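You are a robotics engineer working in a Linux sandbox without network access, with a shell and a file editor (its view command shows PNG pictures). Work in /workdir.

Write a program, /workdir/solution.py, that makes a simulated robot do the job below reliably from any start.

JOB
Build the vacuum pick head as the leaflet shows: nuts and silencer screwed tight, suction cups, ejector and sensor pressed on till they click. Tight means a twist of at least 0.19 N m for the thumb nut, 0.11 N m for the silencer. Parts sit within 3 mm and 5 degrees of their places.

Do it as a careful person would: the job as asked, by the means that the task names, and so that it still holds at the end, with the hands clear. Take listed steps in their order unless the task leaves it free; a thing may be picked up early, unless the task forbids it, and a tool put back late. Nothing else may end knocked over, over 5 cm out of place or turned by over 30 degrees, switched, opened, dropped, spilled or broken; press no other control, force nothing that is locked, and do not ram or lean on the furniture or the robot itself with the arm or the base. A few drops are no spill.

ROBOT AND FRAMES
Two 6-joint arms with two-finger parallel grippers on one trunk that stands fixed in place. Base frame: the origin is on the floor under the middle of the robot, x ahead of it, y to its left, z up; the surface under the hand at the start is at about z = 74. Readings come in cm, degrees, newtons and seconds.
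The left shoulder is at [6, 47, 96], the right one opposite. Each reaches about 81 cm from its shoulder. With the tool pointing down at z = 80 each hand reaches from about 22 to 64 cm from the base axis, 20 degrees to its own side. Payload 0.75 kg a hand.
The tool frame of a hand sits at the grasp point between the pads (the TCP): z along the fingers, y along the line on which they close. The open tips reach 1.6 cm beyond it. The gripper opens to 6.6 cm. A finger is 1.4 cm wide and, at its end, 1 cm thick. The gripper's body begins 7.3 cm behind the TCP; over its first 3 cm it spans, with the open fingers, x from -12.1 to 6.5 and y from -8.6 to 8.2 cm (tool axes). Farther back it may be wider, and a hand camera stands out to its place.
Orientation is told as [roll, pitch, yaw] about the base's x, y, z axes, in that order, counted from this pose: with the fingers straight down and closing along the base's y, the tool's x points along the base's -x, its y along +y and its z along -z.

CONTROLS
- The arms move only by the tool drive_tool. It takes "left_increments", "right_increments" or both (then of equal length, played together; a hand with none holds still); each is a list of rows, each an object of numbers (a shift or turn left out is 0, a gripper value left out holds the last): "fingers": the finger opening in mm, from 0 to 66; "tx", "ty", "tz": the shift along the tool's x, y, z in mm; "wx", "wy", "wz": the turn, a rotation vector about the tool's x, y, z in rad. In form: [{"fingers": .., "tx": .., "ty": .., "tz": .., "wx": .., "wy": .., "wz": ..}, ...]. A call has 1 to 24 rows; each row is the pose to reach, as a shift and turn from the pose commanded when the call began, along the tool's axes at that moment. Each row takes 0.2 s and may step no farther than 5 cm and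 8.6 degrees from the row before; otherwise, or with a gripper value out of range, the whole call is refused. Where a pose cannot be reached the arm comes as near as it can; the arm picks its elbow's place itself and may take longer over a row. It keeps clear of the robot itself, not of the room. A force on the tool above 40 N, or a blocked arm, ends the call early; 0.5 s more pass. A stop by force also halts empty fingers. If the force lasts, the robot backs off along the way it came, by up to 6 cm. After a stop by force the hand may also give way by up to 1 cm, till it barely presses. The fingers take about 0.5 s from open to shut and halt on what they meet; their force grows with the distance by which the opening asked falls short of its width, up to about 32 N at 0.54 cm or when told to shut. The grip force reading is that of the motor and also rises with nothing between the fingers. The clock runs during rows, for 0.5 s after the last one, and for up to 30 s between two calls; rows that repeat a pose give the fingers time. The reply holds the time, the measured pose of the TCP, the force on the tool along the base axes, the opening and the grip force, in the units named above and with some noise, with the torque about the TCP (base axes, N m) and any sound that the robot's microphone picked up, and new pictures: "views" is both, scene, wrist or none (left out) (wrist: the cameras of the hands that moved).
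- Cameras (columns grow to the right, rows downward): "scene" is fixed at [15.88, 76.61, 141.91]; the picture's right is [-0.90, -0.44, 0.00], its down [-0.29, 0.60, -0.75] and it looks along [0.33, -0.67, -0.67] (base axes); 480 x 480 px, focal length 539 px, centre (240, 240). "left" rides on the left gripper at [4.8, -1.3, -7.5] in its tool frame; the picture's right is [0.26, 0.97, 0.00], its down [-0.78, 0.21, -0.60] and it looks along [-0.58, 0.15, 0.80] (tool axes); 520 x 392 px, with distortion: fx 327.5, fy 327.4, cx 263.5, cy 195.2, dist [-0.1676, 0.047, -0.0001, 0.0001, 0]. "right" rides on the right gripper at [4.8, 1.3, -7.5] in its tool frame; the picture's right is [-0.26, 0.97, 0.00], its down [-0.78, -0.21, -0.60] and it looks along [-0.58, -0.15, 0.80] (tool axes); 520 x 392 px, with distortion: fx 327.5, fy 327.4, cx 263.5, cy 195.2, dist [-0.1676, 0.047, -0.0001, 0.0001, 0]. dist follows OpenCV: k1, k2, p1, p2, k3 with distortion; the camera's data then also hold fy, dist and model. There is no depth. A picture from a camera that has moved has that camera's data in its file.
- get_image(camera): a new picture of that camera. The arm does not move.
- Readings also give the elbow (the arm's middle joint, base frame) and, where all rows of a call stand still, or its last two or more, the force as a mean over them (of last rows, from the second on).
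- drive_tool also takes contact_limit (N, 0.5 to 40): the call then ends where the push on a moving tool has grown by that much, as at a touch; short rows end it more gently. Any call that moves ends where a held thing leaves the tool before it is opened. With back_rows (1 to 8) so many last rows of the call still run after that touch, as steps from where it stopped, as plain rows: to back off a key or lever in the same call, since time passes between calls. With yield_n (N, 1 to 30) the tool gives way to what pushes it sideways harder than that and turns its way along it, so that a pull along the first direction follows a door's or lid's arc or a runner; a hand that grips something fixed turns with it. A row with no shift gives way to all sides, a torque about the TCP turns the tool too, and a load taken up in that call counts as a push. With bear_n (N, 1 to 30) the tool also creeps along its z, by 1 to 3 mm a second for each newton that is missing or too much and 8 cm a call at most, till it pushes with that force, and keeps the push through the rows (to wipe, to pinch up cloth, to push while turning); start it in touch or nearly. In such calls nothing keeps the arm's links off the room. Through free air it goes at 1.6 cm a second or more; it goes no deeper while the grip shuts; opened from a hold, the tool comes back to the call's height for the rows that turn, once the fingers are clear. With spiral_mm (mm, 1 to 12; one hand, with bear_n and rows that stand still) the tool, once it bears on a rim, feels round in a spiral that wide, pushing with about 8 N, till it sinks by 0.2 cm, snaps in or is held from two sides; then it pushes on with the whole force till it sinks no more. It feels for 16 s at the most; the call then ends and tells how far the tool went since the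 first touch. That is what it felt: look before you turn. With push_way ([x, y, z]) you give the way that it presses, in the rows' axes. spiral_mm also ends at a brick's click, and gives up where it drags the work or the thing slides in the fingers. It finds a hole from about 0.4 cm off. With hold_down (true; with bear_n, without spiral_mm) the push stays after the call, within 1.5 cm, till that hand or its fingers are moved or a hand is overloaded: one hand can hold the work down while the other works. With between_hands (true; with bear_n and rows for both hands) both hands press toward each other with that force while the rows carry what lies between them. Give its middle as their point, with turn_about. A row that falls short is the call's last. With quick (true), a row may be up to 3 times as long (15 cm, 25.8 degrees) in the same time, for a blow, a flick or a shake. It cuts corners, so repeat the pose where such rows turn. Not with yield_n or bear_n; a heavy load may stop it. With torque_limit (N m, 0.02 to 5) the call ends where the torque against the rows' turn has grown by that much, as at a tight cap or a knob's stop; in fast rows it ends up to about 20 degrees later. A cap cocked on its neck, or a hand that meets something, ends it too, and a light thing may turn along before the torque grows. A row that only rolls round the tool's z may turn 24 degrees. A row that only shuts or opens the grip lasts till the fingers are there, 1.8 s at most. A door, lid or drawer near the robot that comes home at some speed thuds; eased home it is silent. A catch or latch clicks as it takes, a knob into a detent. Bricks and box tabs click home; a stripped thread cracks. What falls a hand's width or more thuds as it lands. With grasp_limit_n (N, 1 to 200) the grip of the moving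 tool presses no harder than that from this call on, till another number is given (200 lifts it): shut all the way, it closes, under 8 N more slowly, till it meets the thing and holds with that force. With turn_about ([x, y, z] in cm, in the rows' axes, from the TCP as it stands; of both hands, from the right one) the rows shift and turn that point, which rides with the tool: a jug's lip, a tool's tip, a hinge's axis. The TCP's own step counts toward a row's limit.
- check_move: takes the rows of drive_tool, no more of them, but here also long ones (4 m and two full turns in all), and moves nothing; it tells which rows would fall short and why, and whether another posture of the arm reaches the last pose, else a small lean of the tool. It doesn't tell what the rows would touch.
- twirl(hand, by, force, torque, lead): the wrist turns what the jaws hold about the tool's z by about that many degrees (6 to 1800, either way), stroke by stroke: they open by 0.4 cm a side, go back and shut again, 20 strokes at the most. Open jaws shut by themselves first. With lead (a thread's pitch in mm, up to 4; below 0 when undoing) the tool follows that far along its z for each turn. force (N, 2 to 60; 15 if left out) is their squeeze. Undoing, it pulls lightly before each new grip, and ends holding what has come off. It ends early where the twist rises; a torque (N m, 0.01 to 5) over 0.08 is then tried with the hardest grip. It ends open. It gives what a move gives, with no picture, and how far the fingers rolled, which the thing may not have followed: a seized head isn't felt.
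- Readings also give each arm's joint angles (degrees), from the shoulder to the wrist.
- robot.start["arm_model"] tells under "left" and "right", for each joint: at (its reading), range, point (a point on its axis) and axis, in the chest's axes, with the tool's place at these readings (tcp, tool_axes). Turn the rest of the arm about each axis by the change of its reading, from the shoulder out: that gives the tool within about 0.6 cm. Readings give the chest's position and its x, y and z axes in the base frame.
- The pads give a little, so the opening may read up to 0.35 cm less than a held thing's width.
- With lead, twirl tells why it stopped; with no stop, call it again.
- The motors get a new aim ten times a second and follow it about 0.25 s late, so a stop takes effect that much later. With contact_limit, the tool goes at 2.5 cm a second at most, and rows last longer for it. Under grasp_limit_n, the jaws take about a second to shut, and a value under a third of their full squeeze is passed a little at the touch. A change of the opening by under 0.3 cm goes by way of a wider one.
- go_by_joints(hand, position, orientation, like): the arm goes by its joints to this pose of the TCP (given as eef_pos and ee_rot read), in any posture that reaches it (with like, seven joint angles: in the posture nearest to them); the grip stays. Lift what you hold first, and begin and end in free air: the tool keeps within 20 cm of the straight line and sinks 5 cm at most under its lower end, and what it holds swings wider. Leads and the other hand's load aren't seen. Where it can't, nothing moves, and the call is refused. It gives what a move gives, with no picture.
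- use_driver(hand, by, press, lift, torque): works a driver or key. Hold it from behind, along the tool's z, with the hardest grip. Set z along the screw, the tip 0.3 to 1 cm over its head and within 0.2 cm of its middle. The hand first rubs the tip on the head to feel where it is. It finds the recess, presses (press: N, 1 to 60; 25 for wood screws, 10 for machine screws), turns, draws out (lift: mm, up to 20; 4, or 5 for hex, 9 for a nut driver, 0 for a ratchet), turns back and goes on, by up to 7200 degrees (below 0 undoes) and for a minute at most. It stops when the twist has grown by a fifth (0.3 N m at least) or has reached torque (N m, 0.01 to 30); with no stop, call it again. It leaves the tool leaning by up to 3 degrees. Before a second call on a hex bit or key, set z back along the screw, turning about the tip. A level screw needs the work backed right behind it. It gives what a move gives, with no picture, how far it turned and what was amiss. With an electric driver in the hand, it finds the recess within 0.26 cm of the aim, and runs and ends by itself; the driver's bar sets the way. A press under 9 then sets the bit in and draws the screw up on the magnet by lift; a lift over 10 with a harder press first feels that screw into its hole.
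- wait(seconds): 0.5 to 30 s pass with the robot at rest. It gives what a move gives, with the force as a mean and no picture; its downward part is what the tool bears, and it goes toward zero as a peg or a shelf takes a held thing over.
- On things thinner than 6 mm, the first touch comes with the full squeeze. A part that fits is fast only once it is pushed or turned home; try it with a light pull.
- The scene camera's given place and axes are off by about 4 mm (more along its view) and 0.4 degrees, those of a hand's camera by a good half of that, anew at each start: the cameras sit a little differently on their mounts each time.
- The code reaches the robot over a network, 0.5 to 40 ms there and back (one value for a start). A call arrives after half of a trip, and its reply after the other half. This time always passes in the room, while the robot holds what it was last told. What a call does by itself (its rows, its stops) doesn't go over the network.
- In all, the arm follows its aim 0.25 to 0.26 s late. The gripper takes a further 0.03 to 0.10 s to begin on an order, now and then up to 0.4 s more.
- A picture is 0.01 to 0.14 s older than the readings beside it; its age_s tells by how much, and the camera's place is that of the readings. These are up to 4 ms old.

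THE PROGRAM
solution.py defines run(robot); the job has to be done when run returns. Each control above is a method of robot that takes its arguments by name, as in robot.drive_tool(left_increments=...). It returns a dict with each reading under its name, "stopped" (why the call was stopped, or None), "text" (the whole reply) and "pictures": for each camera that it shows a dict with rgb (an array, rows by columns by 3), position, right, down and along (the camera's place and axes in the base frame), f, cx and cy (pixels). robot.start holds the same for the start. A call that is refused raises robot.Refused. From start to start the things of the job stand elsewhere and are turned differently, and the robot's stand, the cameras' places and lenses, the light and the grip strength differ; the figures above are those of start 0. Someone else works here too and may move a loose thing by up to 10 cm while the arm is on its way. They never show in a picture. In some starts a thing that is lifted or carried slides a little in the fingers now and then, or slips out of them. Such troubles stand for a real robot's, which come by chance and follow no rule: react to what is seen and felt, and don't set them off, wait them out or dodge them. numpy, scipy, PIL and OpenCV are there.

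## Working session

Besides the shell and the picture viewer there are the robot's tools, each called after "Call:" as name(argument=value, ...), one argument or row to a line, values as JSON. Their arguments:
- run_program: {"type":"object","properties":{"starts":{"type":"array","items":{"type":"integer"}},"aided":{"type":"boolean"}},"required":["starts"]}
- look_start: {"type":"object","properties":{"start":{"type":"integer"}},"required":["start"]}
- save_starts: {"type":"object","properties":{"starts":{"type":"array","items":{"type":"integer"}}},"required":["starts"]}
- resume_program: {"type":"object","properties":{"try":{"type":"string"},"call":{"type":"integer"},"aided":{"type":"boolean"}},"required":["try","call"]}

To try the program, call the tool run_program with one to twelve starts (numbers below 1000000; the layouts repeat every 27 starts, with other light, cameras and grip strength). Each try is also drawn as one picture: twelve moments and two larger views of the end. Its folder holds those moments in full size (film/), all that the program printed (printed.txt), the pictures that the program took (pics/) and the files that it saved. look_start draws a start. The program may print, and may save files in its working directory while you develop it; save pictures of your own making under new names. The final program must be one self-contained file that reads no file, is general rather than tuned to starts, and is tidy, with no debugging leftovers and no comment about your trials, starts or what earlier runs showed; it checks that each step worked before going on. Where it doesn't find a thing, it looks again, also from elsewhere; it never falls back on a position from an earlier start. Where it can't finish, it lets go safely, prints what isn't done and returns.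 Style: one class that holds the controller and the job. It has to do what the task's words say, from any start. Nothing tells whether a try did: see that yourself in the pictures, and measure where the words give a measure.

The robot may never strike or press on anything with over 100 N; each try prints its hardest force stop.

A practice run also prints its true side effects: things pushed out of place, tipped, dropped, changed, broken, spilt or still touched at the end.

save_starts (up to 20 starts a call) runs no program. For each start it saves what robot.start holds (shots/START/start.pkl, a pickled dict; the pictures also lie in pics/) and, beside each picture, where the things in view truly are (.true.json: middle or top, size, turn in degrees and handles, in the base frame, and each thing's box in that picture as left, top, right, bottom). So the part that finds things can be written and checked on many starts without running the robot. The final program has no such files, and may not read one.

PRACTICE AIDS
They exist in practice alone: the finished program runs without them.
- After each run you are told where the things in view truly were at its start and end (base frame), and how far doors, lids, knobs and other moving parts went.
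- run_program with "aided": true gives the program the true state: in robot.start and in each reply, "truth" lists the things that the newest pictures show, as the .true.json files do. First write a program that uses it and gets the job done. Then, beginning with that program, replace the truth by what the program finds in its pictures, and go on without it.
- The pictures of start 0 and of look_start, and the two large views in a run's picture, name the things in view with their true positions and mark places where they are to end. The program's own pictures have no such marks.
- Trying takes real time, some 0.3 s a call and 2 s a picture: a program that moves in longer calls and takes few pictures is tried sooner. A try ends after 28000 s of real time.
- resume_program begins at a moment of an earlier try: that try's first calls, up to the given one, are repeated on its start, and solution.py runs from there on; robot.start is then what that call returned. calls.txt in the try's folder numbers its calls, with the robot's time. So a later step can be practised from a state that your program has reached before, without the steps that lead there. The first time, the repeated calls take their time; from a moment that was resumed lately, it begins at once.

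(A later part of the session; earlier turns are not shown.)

```bash
cd /workdir && cat src/a_base.py src/d_ctrl.py
```

```text
"""Builds the vacuum pick head with two soft arms, guided by their wrist cameras.

Lengths are in cm and angles in radians. Poses are 4 x 4 matrices in the base frame; small
motions are 6-vectors (turn, shift).
"""
from contextlib import suppress
from dataclasses import dataclass, replace
from functools import lru_cache, partial
from itertools import product

import cv2
import numpy as np
from scipy.spatial import ConvexHull
from scipy.spatial.transform import Rotation

DEG = np.pi / 180
HANDS = ("left", "right")
SIDE = {"left": 1, "right": -1}
TABLE = 74.0
UP = np.array([0.0, 0.0, 1.0])
TOOL_DOWN = np.diag([-1.0, 1.0, -1.0, 1.0])


# ---------------------------------------------------------------------------- rigid motions

def shift(x=0.0, y=0.0, z=0.0):
    pose = np.eye(4)
    pose[:3, 3] = x, y, z
    return pose


def turn(x=0.0, y=0.0, z=0.0):
    """The pose that turns by the rotation vector (x, y, z)."""
    pose = np.eye(4)
    pose[:3, :3] = cv2.Rodrigues(np.array([x, y, z], float))[0]
    return pose


def motion(vector):
    pose = turn(*vector[:3])
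    pose[:3, 3] = vector[3:]
    return pose


def vector_of(pose):
    return np.r_[Rotation.from_matrix(pose[:3, :3]).as_rotvec(), pose[:3, 3]]


def inverse(pose):
    result = np.eye(4)
    result[:3, :3] = pose[:3, :3].T
    result[:3, 3] = -pose[:3, :3].T @ pose[:3, 3]
    return result


def carry(pose, points):
    return np.asarray(points, float) @ pose[:3, :3].T + pose[:3, 3]


def carry_all(poses, points):
    """The points as each of many poses carries them."""
    return points @ np.swapaxes(poses[..., :3, :3], -1, -2) + poses[..., None, :3, 3]


def adjoint(pose):
    """Maps a small motion in the axes of the pose to the same motion in its parent's axes."""
    result = np.zeros((6, 6))
    result[:3, :3] = result[3:, 3:] = pose[:3, :3]
    result[3:, :3] = np.cross(pose[:3, 3], pose[:3, :3].T).T
    return result


def norm(vectors):
    return np.linalg.norm(vectors, axis=-1)


def unit(vectors):
    vectors = np.asarray(vectors, float)
    return vectors / np.maximum(norm(vectors), 1e-12)[..., None]


def excess(values, limit):
    return np.maximum(values - limit, 0)


def bearing(vector):
    return np.arctan2(vector[1], vector[0])


def angle_between(a, b):
    return np.arccos(np.clip(np.dot(unit(a), unit(b)), -1, 1))


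def swing(a, b):
    """The least turn that takes the direction a to the direction b."""
    return turn(*unit(np.cross(a, b)) * angle_between(a, b))


def twisted(pose, angle):
    """The pose turned about the plumb line through its own place."""
    return shift(*pose[:3, 3]) @ turn(z=angle) @ shift(*-pose[:3, 3]) @ pose


def flat_pose(x, y, yaw, z=TABLE):
    return shift(x, y, z) @ turn(z=yaw)


def flat_poses(places):
    """Poses on the table for an array whose last axis holds x, y and yaw."""
    x, y, yaw = np.moveaxis(places, -1, 0)
    poses = np.tile(shift(z=TABLE), (*x.shape, 1, 1))
    poses[..., 0, 0] = poses[..., 1, 1] = np.cos(yaw)
    poses[..., 1, 0], poses[..., 0, 1] = np.sin(yaw), -np.sin(yaw)
    poses[..., 0, 3], poses[..., 1, 3] = x, y
    return poses


def firmness(turns, shifts):
    """The information matrix of a pose known to these standard deviations."""
    return np.diag(1 / np.r_[np.broadcast_to(turns, 3), np.broadcast_to(shifts, 3)] ** 2)


def leaning_tool(x, y, z, yaw=0.0, lean=0.0):
    """A tool pose whose fingers point down, and ahead by the lean."""
    return flat_pose(x, y, yaw, z) @ turn(y=-lean) @ TOOL_DOWN


# ---------------------------------------------------------------------------- arm kinematics

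UPPER_ARM, FOREARM, HAND_LENGTH, ELBOW_BEND = 30.59, 30.0, 19.98, 11.31 * DEG
UPRIGHT_REACH, LEANING_REACH = 58.5, 66.0
FLANGE = turn(y=-np.pi / 2) @ TOOL_DOWN
JOINT_LOW = np.array([-130, -60, 28, -125, 14, -165]) * DEG
JOINT_HIGH = np.array([130, 68.5, 150, 125, 122, 165]) * DEG
JOINT_STIFFNESS = np.array([210, 460, 400, 60, 100, 24]) / DEG
EASY_JOINTS = [0, 4, 5]
SMALLEST_TRIM = np.array([0.025, 0.08, 0.08, 0.08, 0.08, 0.2]) * DEG
JOINT_SCATTER = np.array([0.2, 0.4, 0.7, 0.3, 0.4, 0.3]) * DEG


def arm_chain(shoulder, joints):
    """The tool's pose, and each joint's small motion per radian as a column, in base axes."""
    base = shift(*shoulder) @ turn(z=joints[0])
    elbow = base @ turn(y=joints[1] + ELBOW_BEND) @ shift(z=UPPER_ARM)
    wrist = elbow @ turn(y=joints[2] - ELBOW_BEND - np.pi / 2) @ shift(FOREARM) @ turn(joints[3])
    hand = wrist @ turn(y=joints[4]) @ turn(joints[5])
    links = ((base, 2), (base, 1), (elbow, 1), (wrist, 0), (wrist, 1), (hand, 0))
    axes = np.array([link[:3, column] for link, column in links])
    points = np.array([link[:3, 3] for link, _ in links])
    return hand @ shift(HAND_LENGTH) @ FLANGE, np.c_[axes, np.cross(points, axes)].T


def arm_joints(shoulder, tools):
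    """The joints, elbow up and wrist bent down, for one or many tool poses; NaN out of reach."""
    x, y, z = np.moveaxis(tools[..., :3, 3] - HAND_LENGTH * tools[..., :3, 2] - shoulder, -1, 0)
    azimuth, radius = np.arctan2(y, x), np.hypot(x, y)
    span = np.hypot(radius, z)
    cosine = (UPPER_ARM ** 2 + span ** 2 - FOREARM ** 2) / (2 * UPPER_ARM * span)
    upper = np.arctan2(z, radius) + np.arccos(np.where(cosine < 1, cosine, np.nan))
    lower = np.arctan2(z - UPPER_ARM * np.sin(upper), radius - UPPER_ARM * np.cos(upper))
    ahead = np.stack([np.cos(azimuth) * np.cos(lower), np.sin(azimuth) * np.cos(lower),
                      np.sin(lower)], -1)
    across = np.stack([-np.sin(azimuth), np.cos(azimuth), 0 * azimuth], -1)
    hand = np.stack([ahead, across, np.cross(ahead, across)], -2) @ tools[..., :3, :3]
    hand = hand @ FLANGE[:3, :3].T
    return np.stack([azimuth, np.pi / 2 - upper - ELBOW_BEND, upper + ELBOW_BEND - lower,
                     np.arctan2(hand[..., 1, 0], -hand[..., 2, 0]),
                     np.arccos(np.clip(hand[..., 0, 0], -1, 1)),
                     np.arctan2(hand[..., 0, 1], hand[..., 0, 2])], -1)


def joint_lead(joints, rising):
    """How far a joint's command must lead it, against friction and sag, to keep it moving."""
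    radius = UPPER_ARM * np.sin(joints[1] + ELBOW_BEND) + FOREARM * np.sin(joints[1] + joints[2])
    return DEG * np.where(rising, [0.12, -0.1, 0.35, 0.12, 0.15, 0.15],
                          [-0.12, -0.1 - 0.048 * radius, -0.35, -0.12, -0.15, -0.15])


# ---------------------------------------------------------------------------- controller and job

# Rows of x, y on the hand's own side, height over the table, yaw and lean.
OVERVIEW = ((22, 48, 30, 0, -10), (22, 28, 30, 0, -10), (22, 8, 30, 0, -10), (40, 6, 25, -15, 10),
            (48, 20, 25, 0, 10), (50, 44, 25, 0, 10))
BODY_TURNS = (0, -8, 8, -16, 16, -24, 24, -36, 36, -50, 50, -65, 65, -80, 80)
STROKE, GRIP_PLAY, STRADDLE = 150 * DEG, 10 * DEG, 5.4
# Where a part is tried on its seat after each look: outward from the shoulder, and across.
PECKS = (((0, 0), (-0.17, 0), (0.17, 0)), ((0, 0), (0, 0.17), (0, -0.17)),
         ((0, 0), (-0.3, 0.14), (0.3, -0.14), (-0.3, -0.14), (0.3, 0.14)))


class Unfinished(Exception):
    """The job cannot go on."""


class Setback(Exception):
    """One attempt at a step has failed; the step may be tried again."""


# A step has also failed where its pictures or poses leave the fitting without an answer.
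FAILURES = (Setback, ValueError, cv2.error)


@dataclass
class Load:
    """A part in a hand: its pose in the tool's axes, and that pose as the camera last saw it."""
    hand: str
    kind: Kind
    width: float
    pose: np.ndarray
    seen: np.ndarray


@dataclass
class Move:
    """How a part is to be taken, and the rest that it goes to, unless it goes to its seat."""
    cost: float
    hand: str
    grasp: int
    spin: int
    rest: np.ndarray


class PickHeadBuilder:
    """Calibrates both arms on the body, finds the parts and mounts them in the leaflet's order."""

    def __init__(self, robot):
        self.robot = robot
        self.state = dict(robot.start)
        self.random = np.random.default_rng(0)
        self.shoulder = {hand: np.add(robot.start["chest position"],
                                      robot.start["arm_model"][hand]["point"][1])
                         for hand in HANDS}
        self.aim = {hand: self.resting_aim(hand) for hand in HANDS}
        self.stated_mount = {
            hand: inverse(self.reading(hand)) @ self.stated_camera(robot.start["pictures"][hand])
            for hand in HANDS}
        self.mount = dict(self.stated_mount)
        self.offsets = {hand: np.zeros(6) for hand in HANDS}
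        self.greys = {name: [] for name in robot.start["pictures"]}
        self.lens, self.blind = {}, {}
        for hand in HANDS:
            shot = self.shot_from(hand, robot.start["pictures"][hand])
            self.lens[hand], self.blind[hand] = shot.lens, grown(shot.hidden, 6)
            cv2.rectangle(self.blind[hand], (0, 0), shot.hidden.shape[::-1], 1, 30)
        self.body = None
        self.table = ((20.0, -65.0, 0.0), (79.0, 65.0, 0.0))
        self.fixtures = [Thing(UNSEEN, flat_pose(60, 0, -90 * DEG))]
        self.loose = []
        self.begun, self.filled, self.pushed, self.finished = [], [], [], []
        self.load, self.dropped = None, []
        self.opening = {hand: self.gap(hand) for hand in HANDS}
        self.sounds = ""
        self.surveys = self.patience = 0
        self.in_doubt = True

    # ------------------------------------------------------------------------ readings

    def call(self, control, **arguments):
        reply = getattr(self.robot, control)(**arguments)
        self.state.update(reply)
        self.sounds += "".join(line for line in reply["text"].splitlines() if "heard" in line)
        return reply

    def reading(self, hand):
        """The tool's pose as the motors tell it."""
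        pose = shift(*self.state[hand + "_eef_pos"])
        pose[:3, :3] = Rotation.from_euler("xyz", self.state[hand + "_ee_rot"], True).as_matrix()
        return pose @ TOOL_DOWN

    def resting_aim(self, hand):
        """The likely command of an arm at rest: the pose read, less the arm's sag."""
        joints = arm_joints(self.shoulder[hand], self.reading(hand))
        return arm_chain(self.shoulder[hand], joints - (0, 0.72 * DEG, 0, 0, 0, 0))[0]

    def joints(self, hand):
        angles = np.delete(self.state[hand + "_joint angles"], 2) * DEG
        angles[[0, 3, 5]] *= -SIDE[hand]
        return angles

    def gap(self, hand):
        return self.state[hand + "_finger_gap"]

    def holds(self, hand):
        return self.load is not None and self.load.hand == hand

    def corrected(self, hand, joints, reading):
        """The true pose of the tool for this reading."""
        true, read = (arm_chain(self.shoulder[hand], joints + extra)[0]
                      for extra in (self.offsets[hand], 0))
        return true @ inverse(read) @ reading

    def tool(self, hand):
        return self.corrected(hand, self.joints(hand), self.reading(hand))

    def joints_for(self, hand, tools):
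        """What the joints read when the tool truly has this pose, or these poses."""
        return arm_joints(self.shoulder[hand], tools) - self.offsets[hand]

    def posture_cost(self, hand, tools):
        """How awkward tool poses are for an arm; infinite where it does not reach them."""
        joints = self.joints_for(hand, tools)
        _, _, elbow, roll, pitch, spin = np.moveaxis(joints, -1, 0) / DEG
        spare = np.minimum(joints - JOINT_LOW, JOINT_HIGH - joints).min(-1) / DEG
        lean = 1 + tools[..., 2, 2]
        cost = (4 * lean + 25 * excess(lean, 0.45) + (excess(52, elbow) / 20) ** 2
                + (excess(32, pitch) / 14) ** 2 + (excess(np.abs(roll), 30) / 50) ** 2
                + (spin / 250) ** 2 + excess(3, spare))
        return np.where((spare > 0) & (lean < 0.6), cost, np.inf)

    # ------------------------------------------------------------------------ pictures

    @staticmethod
    def stated_camera(picture):
        pose = shift(*picture["position"])
        axes = np.array([picture[axis] for axis in ("right", "down", "along")]).T
        pose[:3, :3] = Rotation.from_matrix(axes).as_matrix()
        return pose

    @staticmethod
    def table_grey(rgb):
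        """The commonest colour among a picture's brighter pixels."""
        colours = rgb[::4, ::4].reshape(-1, 3).astype(float)
        colours = colours[colours.mean(1) > 0.55 * np.percentile(colours.mean(1), 90)]
        grey = np.median(colours, 0)
        for width in (40, 25, 15, 15):
            weights = np.exp(-(norm(colours - grey) / width) ** 2) + 1e-12
            grey = weights @ colours / weights.sum()
        return grey

    def shot_from(self, name, picture):
        """A camera's first pictures tell the table's grey; a single one may show another bench."""
        if len(self.greys[name]) < 8:
            self.greys[name].append(self.table_grey(picture["rgb"]))
        rgb = (picture["rgb"] / np.median(self.greys[name], 0)).astype(np.float32)
        lens = (picture["f"], picture.get("fy", picture["f"]), picture["cx"], picture["cy"],
                *picture.get("dist", (0, 0))[:2])
        if name not in HANDS:
            return Shot(rgb, lens, self.stated_camera(picture), np.zeros(rgb.shape[:2], np.uint8))
        hidden = finger_mask(lens, rgb.shape[:2], self.mount[name], self.gap(name), 2)
        return Shot(rgb, lens, self.tool(name) @ self.mount[name], hidden, name,
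                    self.joints(name), self.reading(name), self.gap(name))

    def look(self, name):
        return self.shot_from(name, self.call("get_image", camera=name)["pictures"][name])

    # ------------------------------------------------------------------------ motion

    def send(self, hand, steps, fingers, **options):
        """Commands these small motions from the present aim, one a row."""
        rows = [dict(zip(("wx", "wy", "wz", "tx", "ty", "tz"),
                         map(float, step * np.array([1, 1, 1, 10, 10, 10])))) for step in steps]
        if fingers is not None:
            rows[0]["fingers"] = float(np.clip(10 * fingers, 0, 66))
            self.opening[hand] = fingers or self.opening[hand]
        try:
            reply = self.call("drive_tool", **{hand + "_increments": rows}, **options)
        except self.robot.Refused as refusal:
            raise Setback(f"a move was refused: {refusal}") from refusal
        if "hand out of reach" in reply["text"] and not reply["stopped"]:
            reply = dict(reply, stopped="a pose is out of reach")
        if not reply["stopped"]:
            self.aim[hand] = self.aim[hand] @ motion(steps[-1])
        elif "commanded pose is now the measured one" in reply["stopped"]:
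            self.aim[hand] = self.reading(hand)
        else:
            self.aim[hand] = self.resting_aim(hand)
        if self.holds(hand) and self.gap(hand) < self.load.width - 0.7:
            self.dropped.append(self.load.kind)
            self.load = replace(self.load, width=self.gap(hand)) if self.gap(hand) > 0.3 else None
< truncated lines 370-445 >
...and abs(miss[2]) < (0.2 + 3 * across) * DEG:
                return True
            if attempt == tries or self.state[hand + "_contact_force"][2] > 14:
                return False
            levers, change = self.levers(hand), np.zeros(6)
            change[EASY_JOINTS] = np.linalg.solve(levers[2:5, EASY_JOINTS], miss[2:5])
            if not roughly or abs(levers[5] @ change) > upright:
                if roughly: note("  six joints", miss[3:], levers[5] @ change)  #D
                change = np.linalg.solve(levers, miss)
            if not np.abs(change).max() < 12 * DEG:
                raise Setback("the arm does not come to its pose")
            if self.follow(hand, [self.joints_for(hand, now) + change], 2.0, 0)["stopped"]:
                return False

    def reach(self, hand, tool, across, upright, tries=3, pace=2.0):
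        """Brings the tool straight to a nearby pose in free air, and trims it there."""
        stopped = self.slide(hand, tool, pace)["stopped"]
        if not stopped:
            self.settle(hand, tool, across, upright, tries)
        if stopped or norm((tool - self.tool(hand))[:3, 3]) > 0.8:
            raise Setback("the hand did not get to its place")

    def descend(self, hand, tool, across):
        """Comes down to a pose close over something, in steps that cannot overshoot it."""
        for height in (1.5, 0.6):
            if self.tool(hand)[2, 3] > tool[2, 3] + height + 0.5:
                self.slide(hand, shift(z=height) @ tool)
        self.reach(hand, tool, across, 0.25)

    def bear_down(self, hand, force):
        """Presses down harder by this force, without a move aside."""
        return self.follow(hand, [], 0.3, 2, -force * UP)

    def wiggle(self, hand, size):
        """Stirs and twists the tool about its place, by the joints that have little friction."""
        angles = np.arange(1, 17) * np.pi / 4
        ways = size * np.c_[3 * DEG * np.sin(1.5 * angles), np.cos(angles), np.sin(angles)]
        joints = np.tile(arm_joints(self.shoulder[hand], self.aim[hand]), (18, 1))
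        joints[:16, EASY_JOINTS] += np.linalg.solve(self.levers(hand)[2:5, EASY_JOINTS], ways.T).T
        return self.drive(hand, [arm_chain(self.shoulder[hand], row)[0] for row in joints])

    def levers(self, hand):
        """The tool's small motion about its own place for a radian of each joint, as columns."""
        tool, screws = arm_chain(self.shoulder[hand], self.joints(hand) + self.offsets[hand])
        return adjoint(shift(*-tool[:3, 3])) @ screws

    def relax(self, hand):
        """Commands the pose that the arm has, so that it presses on nothing."""
        joints = self.joints_for(hand, self.tool(hand))
        leads = joint_lead(joints, True) + joint_lead(joints, False)
        sag = (0, 0.28 * leads[1], 0.14 * DEG, 0, 0, 0)
        stations = [arm_joints(self.shoulder[hand], self.aim[hand]), joints + sag]
        self.drive(hand, self.rows_along(hand, stations, 1.0, 0))

    def set_fingers(self, hand, gap, squeeze=200):
        return self.drive(hand, [self.aim[hand]] * 2, fingers=gap, grasp_limit_n=squeeze)

    def way_is_clear(self, hand, tools):
        """Whether a path soon rises above the parts, and keeps off all that is known."""
        load = points_of(self.load) if self.holds(hand) else ()
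        wide = self.gap(hand) if self.holds(hand) else 6.6
        places = tools[:, :3, 3]
        for things, wanted, slope in (([], 9.5, 0.6), (self.things(), 2.5, 0.2)):
            room = gripper_room(tools, min(self.gap(hand), 4), wide, things, wanted, load)
            ends = [room[end] + slope * norm((places - places[end])[:, :2]) for end in (0, -1)]
            if (room < np.minimum(np.minimum(*ends), wanted) - 0.5).any():
                return False
        return True

    def swing_to(self, hand, tool, **options):
        """Moves the tool to a pose by the joints, the shoulder lifting it as far as is needed."""
        shoulder, offsets = self.shoulder[hand], self.offsets[hand]
        start, end = self.joints_for(hand, np.array([self.tool(hand), tool]))
        if np.isnan(end).any():
            raise Setback("a pose is out of reach")
        lifts = sorted(product((0, 5, 10, 16, 24, 34), repeat=2), key=sum)
        for first, last in DEG * np.multiply.outer(lifts, (0, -1, 0, 0, 0, 0)):
            path = [start, start + first, end + last, end]
            joints = np.concatenate([np.linspace(a, b, 2 + int(np.abs(b - a).max() / (3 * DEG)))
                                     for a, b in zip(path, path[1:])])
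            if self.way_is_clear(hand, np.array([arm_chain(shoulder, row + offsets)[0]
                                                 for row in joints])):
                break
        else:
            note("no clear way")  #D
            path = [start, start + first / 2, end + last / 2, end]
        reply = self.follow(hand, path[1:], **options)
        if reply["stopped"]:
            raise Setback("the arm was stopped on its way: " + reply["stopped"])

    def park(self, hand):
        """Takes a hand out of the other one's way, over its own side of the table."""
        rest = leaning_tool(*self.shoulder[hand][:2] + (24, 0), TABLE + 26)
        if norm(self.tool(hand)[:3, 3] - rest[:3, 3]) > 4:
            self.swing_to(hand, rest)

    def travel(self, hand, tool, **options):
        self.park(HANDS[1 - HANDS.index(hand)])
        self.swing_to(hand, tool, **options)

    # ------------------------------------------------------------------------ vantage points

    def vantages(self, hand, points, distances, count):
        """Tool poses in free air that show the points; their lines of sight, shares and costs."""
        target, draw = points.mean(0), partial(self.random.uniform, size=count)
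        angles = np.c_[draw(-180, 180), draw(0, 55), draw(-180, 180)]
        tools = np.tile(np.eye(4), (count, 1, 1))
        tools[:, :3, :3] = Rotation.from_euler("ZYZ", angles, True).as_matrix() @ TOOL_DOWN[:3, :3]
        lines = unit(sight_lines(self.lens[hand], np.c_[draw(215, 305), draw(70, 230)]))
        lines = np.einsum("nij,nj->ni", (tools @ self.mount[hand])[:, :3, :3], lines)
        tools[:, :3, 3] = (target - lines * draw(*distances)[:, None]
                           - (tools @ self.mount[hand])[:, :3, 3])
        costs = self.posture_cost(hand, tools)
        good = np.flatnonzero(np.isfinite(costs) & (lines[:, 2] < -0.55))[:200]
        good = good[(gripper_room(tools[good], 4.0, 6.6, self.things(), 3.0) > 2.5)
                    & (tools[good, 2, 3] > TABLE + 8.5)]
        cameras = tools[good] @ self.mount[hand]
        pixels = project(self.lens[hand], carry_all(np.linalg.inv(cameras), points))
        shares = (sample(self.blind[hand], pixels, 1) == 0).mean(1) if len(good) else good
        return tools[good], lines[good], shares, costs[good]

    def view(self, points, distances, earlier=(), slope=60 * DEG, hands=HANDS):
        """Takes a picture of the points from about this slope, and unlike the earlier ones."""
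        target, choices = points.mean(0), []
        for hand in [shot.hand for shot in earlier[:1]] or hands:
            tools, lines, shares, costs = self.vantages(hand, points, distances, 2500)
            rays = target - lines[:, None] * np.arange(3.5, 12)[:, None]
            blocked = (1 - room_at(self.things(), rays, 1.0).min(1)).clip(0, 1)
            costs += 8 * (1 - shares) + 3 * blocked
            costs += 2.5 * np.abs(np.arcsin(-lines[:, 2]) - slope)
            costs += 0.6 * np.abs(self.joints_for(hand, tools) - self.joints(hand)).max(1)
            for shot in earlier:
                costs += 7 * excess(0.6, norm(lines - unit(target - shot.camera[:3, 3])))
            choices += [(cost, hand, tool) for cost, tool in zip(costs, tools)]
        if not choices:
            raise Setback("a place cannot be looked at")
        _, hand, tool = min(choices, key=lambda choice: choice[0])
        self.travel(hand, tool, fingers=6.6)
        return self.look(hand)

    def views(self, points, distances):
        first = self.view(points, distances)
        return [first, self.view(points, distances, [first])]

    # ------------------------------------------------------------------------ calibration

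    def camera_of(self, shot):
        """Where the camera was for a shot, by the calibration as it now stands."""
        return self.corrected(shot.hand, shot.joints, shot.reading) @ self.mount[shot.hand]

    def calibration_slopes(self, hand, joints, body):
        """How the body's pose, as seen, changes with joint offsets, camera mount and body."""
        tool, screws = arm_chain(self.shoulder[hand], joints + self.offsets[hand])
        slopes = np.zeros((6, 27))
        first = 12 * HANDS.index(hand)
        slopes[:, first:first + 6] = -adjoint(inverse(body)) @ screws
        slopes[:, first + 6:first + 12] = -adjoint(inverse(body) @ tool @ self.mount[hand])
        slopes[2:5, 24:] = np.eye(3)
        return slopes

    def solve_calibration(self, views, finger_fits):
        """Fits joint offsets, camera mounts and the body's place to all views of the body.

        Returns the covariance of the result and each view's misfit.
        """
        joint_prior = np.diag(1 / (np.array([1.5, 1.0, 1.5, 3.0, 3.0, 3.0]) * DEG) ** 2)
        mount_prior = firmness(0.25 * DEG, (0.15, 0.15, 0.35))
        for _ in range(8):
            information, pull, misfits = np.zeros((27, 27)), np.zeros(27), []
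            information[24:, 24:] = np.diag([10, 0.05, 0.05])
            for first, hand in zip((0, 12), HANDS):
                arm, mount = slice(first, first + 6), slice(first + 6, first + 12)
                information[arm, arm] += joint_prior
                pull[arm] -= joint_prior @ self.offsets[hand]
                ties = [(self.stated_mount[hand], mount_prior)] + finger_fits[hand]
                for target, weight in ties:
                    information[mount, mount] += weight
                    pull[mount] += weight @ vector_of(inverse(self.mount[hand]) @ target)
            for shot, local, weight in views:
                miss = vector_of(inverse(self.body) @ self.camera_of(shot) @ local)
                slopes = self.calibration_slopes(shot.hand, shot.joints, self.body)
                misfits.append(np.sqrt(miss @ weight @ miss / 6))
                weight = weight / (1 + (misfits[-1] / 3) ** 2)
                information += slopes.T @ weight @ slopes
                pull += slopes.T @ weight @ miss
            change = np.linalg.solve(information, pull)
            for first, hand in zip((0, 12), HANDS):
                self.offsets[hand] = self.offsets[hand] + change[first:first + 6]
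                self.mount[hand] = self.mount[hand] @ motion(change[first + 6:first + 12])
            self.body = self.body @ motion(np.r_[0, 0, change[24:], 0])
        return np.linalg.inv(information), np.array(misfits)

    def fit_fingers(self, shot):
        """The camera's mount as the outline of the fingers shows it, and its information."""
        bare = replace(shot, camera=np.eye(4), hidden=np.zeros_like(shot.hidden))
        fit = fit_model([bare], finger_edges, inverse(self.mount[shot.hand]),
                        firmness(0.3 * DEG, 0.4), (14, 8, 4, 2, 2))
        if fit.share < 0.6:
            return []
        spread = np.linalg.inv(fit.information + firmness(5 * DEG, 5.0))
        spread += np.linalg.inv(firmness(0.5 * DEG, 0.04))
        to_camera = adjoint(fit.pose)
        return [(inverse(fit.pose), np.linalg.inv(to_camera @ spread @ to_camera.T))]

    def sight_body(self, shot, spread, search):
        """The body's pose in the axes of a camera known only to this spread, and its weight."""
        camera = self.camera_of(shot)
        shots, guess = [replace(shot, camera=camera)], self.body
        if search:
            yaws = bearing(self.body[:3, 0]) + np.arange(-12, 13, 3) * DEG
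            guess, _ = search_body(shots, self.body[:3, 3], 12, yaws)
        prior = np.linalg.inv(spread + np.linalg.inv(firmness(1 * DEG, 1.0 if search else 0.3)))
        fit = fit_model(shots, partial(body_edges, details=False), guess, prior, (16, 10, 6, 4))
        fit = fit_model(shots, body_edges, fit.pose, firmness(10 * DEG, 5.0), (5, 3, 2, 2))
        if fit.share < 0.6 or fit.count < 100:
            return []
        local = inverse(camera) @ fit.pose
        to_body = adjoint(inverse(local))
        spread = to_body @ np.linalg.inv(firmness(0.06 * DEG, 0.03)) @ to_body.T
        spread += 2 * np.linalg.inv(fit.information + firmness(10 * DEG, 5.0))
        return [(shot, local, np.linalg.inv(spread))]

    def locate_body(self, shots):
        """Finds the body roughly; tells whether the shots show it."""
        body, merit = search_body(shots, (45, 0), 36, np.arange(0, 360, 6) * DEG)
        note("body", body[:2, 3], bearing(body[:3, 0]) / DEG, merit)  #D
        self.body = body if merit > 0.45 else None
        return merit > 0.45

    def calibrate(self):
        """Learns how far the joints' readings and the cameras' stated places are off."""
        shots, views, finger_fits = [], [], {hand: [] for hand in HANDS}
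        covariance, _ = self.solve_calibration(views, finger_fits)
        for hand in sorted(HANDS, key=lambda name: -SIDE[name] * self.body[1, 3]):
            for _ in range(14):
                good = sum(shot.hand == hand for shot, _, _ in views)
                tools, _, shares, costs = self.vantages(hand, self.outline(), (24, 46), 6000)
                tools = tools[(shares >= min(0.9, shares.max(initial=0))) & (costs < 4)]
                if good == 7 or not len(tools):
                    break
                slopes = [self.calibration_slopes(hand, joints, self.body)
                          for joints in self.joints_for(hand, tools)]
                spreads = [slope @ covariance @ slope.T for slope in slopes]
                gains = np.linalg.slogdet(np.eye(6) + firmness(0.15 * DEG, 0.06) @ spreads)[1]
                choice = np.argmax(gains - 0.04 * norm(tools[:, :3, 3] - self.body[:3, 3]))
                self.travel(hand, tools[choice], fingers=6.6 if good < 5 else 4.0)
                shots.append(self.look(hand))
                finger_fits[hand] += self.fit_fingers(shots[-1])
                views += self.sight_body(shots[-1], spreads[choice], True)
                covariance, _ = self.solve_calibration(views, finger_fits)
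        views = [view for shot in shots for view in self.sight_body(shot, np.zeros((6, 6)), False)]
        _, misfits = self.solve_calibration(views, finger_fits)
        note("calibrated", len(shots), misfits, self.body[:2, 3], bearing(self.body[:3, 0]) / DEG, [self.offsets[h] / DEG for h in HANDS])  #D
        return all(sum(misfit < 3.5 for (shot, _, _), misfit in zip(views, misfits)
                       if shot.hand == hand) >= 5 for hand in HANDS)
```

```bash
cd /workdir && cat rp.py t78.py t79.py t77.py; cat src/x_probe.py; cat src/z_dev.py
```

```text
"""replay helpers for whole-job runs"""
from off import *
G={'note':lambda *a:None}
src=source('a_base','b_vision','c_parts','c_scene','d_ctrl','e_plan','f_job')
dev=source('z_dev'); dev=dev[dev.index('_NAME ='):dev.index('_run = run')]
exec(src+'\nimport pickle as _pk, time as _time\n_TRUTH=[None]\n'+dev,G); globals().update({k:v for k,v in G.items() if not k.startswith('__') and k not in('run','load','sheet')})
def builder(run,ck): return G['restore'](None,f'{run}/ck_{ck}.pkl')
def shot_of(b,L,i):
    for n,k,o in L[max(0,i-60):i+1]: b.state.update(o)
    c=L[i][1].get('camera'); G['_TRUTH'][0]=L[i][2].get('truth')
    return b.shot_from(c,dec(L[i][2]['pictures'][c]))
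def looks(L,a,b_): return [i for i in range(a,b_+1) if L[i][0]=='get_image']
def overlay(shot,part,half=45,k=4):
    uv=pixels_of(shot,middle_of(part)); im,f=crop(shot,uv,half,k)
    e=edges_of_kind(part.kind,shot,part.pose) if part.kind is not BODY else body_edges(shot,part.pose)
    return dots(im,f(pixels_of(shot,carry(part.pose,e[0]))))
from rp import *
run=sys.argv[1]; L=load(run); b=builder(run,'0'); ims=[]
print(b.grey)
for i in map(int,sys.argv[2:]):
    idx=looks(L,i-26,i)[-12:]; shots=[shot_of(b,L,j) for j in idx]
    rgb,known=mosaic(shots,TABLE); light,_,_,yellow=hues(rgb)
    lf=find_leaflet(shots); print(i,lf.pose[:2,3].round(1),round(bearing(lf.pose[:3,0])/DEG),round(lf.merit,2))
    cream=(light>0.8)&(yellow>0.035)&(yellow<0.3)
    for a in (np.uint8(np.clip(rgb*150,0,255)),np.uint8(np.dstack([np.clip(128+yellow*1500,0,255)]*3)*known[...,None]),np.uint8(np.dstack([cream*255]*3))):
        ims.append(cv2.resize(np.ascontiguousarray(a[::-1,::-1]),None,fx=1.3,fy=1.3))
grid(ims,3)
from rp import *
import pickle
def first(run,n):
    out=[]
    with open(f'{run}/log.pk','rb') as f:
        try:
            while len(out)<n: out.append(pickle.load(f))
        except EOFError: pass
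    return out
tg=PickHeadBuilder.table_grey
for p in sorted(glob.glob('runs/0[23]*/log.pk'))[::-1][:60]:
    run=p[:-7]; L=first(run,72)
    if not L[0][2].get('pictures') or 'scene' not in L[0][2]['pictures']: continue
    s=run[5:]
    for h in ('left','right'):
        g0=tg(dec(L[0][2]['pictures'][h])['rgb'])
        gs=np.array([tg(dec(o['pictures'][h])['rgb']) for n,k,o in L[1:] if n=='get_image' and k['camera']==h])
        if len(gs)<10: continue
        cal,ov=gs[:7],gs[7:13]; m=np.median(cal,0)
        cast=lambda g:(g[...,0]-g[...,2])/g.mean(-1)
        s+=' | %s pos %s start/cal %.2f cast %+.3f ; cal rng %.2f-%.2f cast %+.3f %+.3f ; ov %.2f-%.2f'%(h[0],np.round(L[0][2][h+'_eef_pos']).astype(int).tolist(),g0.mean()/m.mean(),cast(g0)-cast(m),cal.mean(1).min()/m.mean(),cal.mean(1).max()/m.mean(),(cast(cal)-cast(m)).min(),(cast(cal)-cast(m)).max(),ov.mean(1).min()/m.mean(),ov.mean(1).max()/m.mean())
    print(s)
# replay of recorded surveys
from rp import *
run=sys.argv[1]; L=load(run); G['note']=lambda *a:print('    ',*a) if 'second' in a[0] else None
for arg in sys.argv[3:]:
    b=builder(run,sys.argv[2]); i=int(arg); idx=looks(L,i-26,i)[-12:]
    shots=[shot_of(b,L,j) for j in idx]; b.overview=lambda c:shots; t0=time.time()
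    b.views=lambda *a:(_ for _ in ()).throw(StopIteration)
    try: b.survey()
    except StopIteration: print('   wants closer views')
    print(i,report(b,[p for p in b.loose if p.kind in (NUT,SILENCER)]),round(time.time()-t0,1),flush=True)


def run(robot):
    b = PickHeadBuilder(robot); rng = np.random.default_rng(int(robot.start["right_eef_pos"][0] * 100)); out = []
    [b.park(h) for h in HANDS]
    while len(out) < 700:
        hand = HANDS[len(out) % 2]; S = b.shoulder[hand]; s = SIDE[hand]
        T = leaning_tool(S[0] + rng.uniform(25, 72), S[1], TABLE + rng.choice([rng.uniform(2, 12), rng.uniform(2, 36)]), rng.uniform(-180, 180) * DEG, rng.uniform(0, 58) * DEG) @ turn(z=rng.uniform(-3, 3))
        q = arm_joints(S, T)
        if abs(q[5]) > 2.4 or not ((q > JOINT_LOW) & (q < JOINT_HIGH)).all() or abs(q[3]) > 100 * DEG: continue
        q0 = arm_joints(S, b.aim[hand]); q[0] = -s * 54 * DEG
        qs = list(np.linspace(q0, q, 6)[1:]) + [np.r_[-s * a * DEG, q[1:]] for a in np.arange(58, 96, 2)]
        rows = [dict(zip(("wx", "wy", "wz", "tx", "ty", "tz"), map(float, vector_of(inverse(b.aim[hand]) @ arm_chain(S, r)[0]) * np.array([1, 1, 1, 10, 10, 10])))) for r in qs]
        try: text = robot.check_move(**{hand + "_increments": rows})["text"]
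        except robot.Refused as e: text = "REF " + str(e)
        out.append((hand, np.array(qs), text))
    _pk.dump((b.shoulder, out), open("probe.pkl", "wb"))


# ============================================================================ development only
import pickle as _pk, time as _time, os as _os, traceback as _tb
cv2.setNumThreads(1)
_N = [0]; _TRUTH = [None]
_TXT = open("notes.txt", "w")
np.set_printoptions(linewidth=300, suppress=True, precision=2)
def note(*a):
    print(f"[{_N[0]}]", *(round(float(x), 2) if isinstance(x, (float, np.floating)) else x for x in a), file=_TXT, flush=True)
class _Recorder:
    def __init__(s, robot):
        s._r = robot; s.start = robot.start; s.Refused = robot.Refused; s.keep("start", {}, robot.start)
    def keep(s, n, k, o):
        o = dict(o)
        if o.get("truth") is not None and o.get("pictures"): _TRUTH[0] = o["truth"]
        if o.get("pictures"):
            o["pictures"] = {c: {**p, "rgb": cv2.imencode(".png", p["rgb"], [cv2.IMWRITE_PNG_COMPRESSION, 1])[1]} for c, p in o["pictures"].items()}
        with open("log.pk", "ab") as f: _pk.dump((n, k, o), f)
    def __getattr__(s, n):
        def f(**k):
            o = getattr(s._r, n)(**k); _N[0] += 1; s.keep(n, k, o)
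            if o.get("stopped") and "torque grew" not in o["stopped"]: note("STOP", n, o["stopped"][:150])
            if "out of reach" in o["text"]: note("REACH", [l[-90:] for l in o["text"].splitlines() if "out of reach" in l])
            h = [l for l in o["text"].splitlines() if "heard" in l and "snap" not in l]
            if h: note("SOUND", h)
            return o
        return f
_NAME = {'stem': 'brass stem', 'cup': 'suction cup', 'nut': 'thumb nut', 'ejector': 'ejector cartridge', 'sensor': 'vacuum sensor', 'strip': 'retaining strip', 'body': 'pick head body', 'leaflet': 'pick head leaflet'}
def _true(name, p):
    return min([t for t in _TRUTH[0] or [] if t["name"] == _NAME.get(name, name)], key=lambda t: norm(np.subtract(t["centre"], p)), default=None)
def report(b, things=None):
    out = []
    for t in (b.fixtures + b.loose if things is None else things):
        m = middle_of(t); tilt = angle_between(t.pose[:3, 2], UP) / DEG
        out.append("%s(%.0f,%.0f,%.1f%s m%.2f)" % (t.kind.name[:3], m[0], m[1], t.pose[2, 3] - TABLE, " t%.0f" % tilt if tilt > 2 else "", t.merit))
    return " ".join(out)
def describe(part, move):
    T = grasps_of(part.kind)[0][move.grasp, move.spin]; W = part.pose @ T
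    return "%s cost %.1f lean %.0f/%.0f grip %s -> %s" % (move.hand, move.cost, np.degrees(np.arccos(-T[2, 2])), np.degrees(np.arccos(np.clip(-W[2, 2], -1, 1))), T[:3, 3], "seat" if move.rest is None else "%s %.1f" % (move.rest[:3, 3], move.rest[2, 2]))
def truth_in_tool(b, hand, part):
    pose = b.tool(hand) @ part.pose if isinstance(part, Load) else part.pose
    m = middle_of(Thing(part.kind, pose)); t = _true(part.kind.name, m)
    return "" if t is None else "true-est %s tilt %s/%.0f" % (t["centre"] - m, t["tilt"], angle_between(pose[:3, 2], UP) / DEG)
_BIAS = [np.zeros(3)]
def mark_bias(b, seat):
    """true minus estimated place of the load's foot, relative to the seat, at the last picture"""
    _BIAS[0] = np.zeros(3) * np.nan
    pose = b.tool(b.load.hand) @ b.load.pose; m = middle_of(Thing(seat.kind, pose))
    t = _true(seat.kind.name, m); B = _true("body", (0, 0, 0))
    if t is None or B is None: return
    true_seat = (flat_pose(*B["centre"][:2], B["yaw"] * DEG) @ seat.pose)[:3, 3]
    _BIAS[0] = (t["centre"] - m) - (true_seat - (b.body @ seat.pose)[:3, 3])
def true_miss(b, seat):
    return "TRUE %s" % ((b.tool(b.load.hand) @ b.load.pose)[:3, 3] - (b.body @ seat.pose)[:3, 3] + _BIAS[0] - seat.travel * UP)
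def truth_on_body(b, part, fresh=False):
    if not fresh: return ""
    t = _true(part.kind.name, middle_of(part)); B = _true("body", (0, 0, 0))
    if t is None or B is None: return ""
    return "true %s tilt %s yaw %.0f" % (carry(inverse(flat_pose(*B["centre"][:2], B["yaw"] * DEG)), t["centre"]), t["tilt"], (t["yaw"] - B["yaw"]) % 360)
_KINDS = {k: v for k, v in globals().items() if isinstance(v, Kind)}
def _plain(x):
    if isinstance(x, Kind): return {"__kind": [k for k, v in _KINDS.items() if v is x][0]}
    if isinstance(x, Seat): return {"__seat": SEATS.index(x)}
    if hasattr(x, "__dataclass_fields__"): return {"__cls": type(x).__name__, **{k: _plain(v) for k, v in x.__dict__.items()}}
    if type(x) is dict: return {k: _plain(v) for k, v in x.items() if k not in ("pictures",)}
    if type(x) in (list, tuple): return type(x)(_plain(v) for v in x)
    return x
def _rich(x):
    if type(x) is dict:
        if "__kind" in x: return _KINDS[x["__kind"]]
        if "__seat" in x: return SEATS[x["__seat"]]
        d = {k: _rich(v) for k, v in x.items() if k != "__cls"}
        if "__cls" in x:
            o = object.__new__(globals()[x["__cls"]]); o.__dict__.update(d); return o
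        return d
    if type(x) in (list, tuple): return type(x)(_rich(v) for v in x)
    return x
def checkpoint(b, name):
    _pk.dump(_plain({k: v for k, v in b.__dict__.items() if k != "robot"}), open(f"ck_{name}.pkl", "wb")); note("CK", name, "clock", b.state["clock"], "cpu %.0f" % _time.process_time())
def restore(robot, path):
    b = object.__new__(PickHeadBuilder); b.__dict__.update(_rich(_pk.load(open(path, "rb")))); b.robot = robot
    return b
_run = run
def run(robot):
    t = _time.time()
    try: _run(_Recorder(robot))
    except Exception:
        note(_tb.format_exc()); print(_tb.format_exc()[-400:])
    note("real %.0f s, cpu %.0f s" % (_time.time() - t, _time.process_time()))
```

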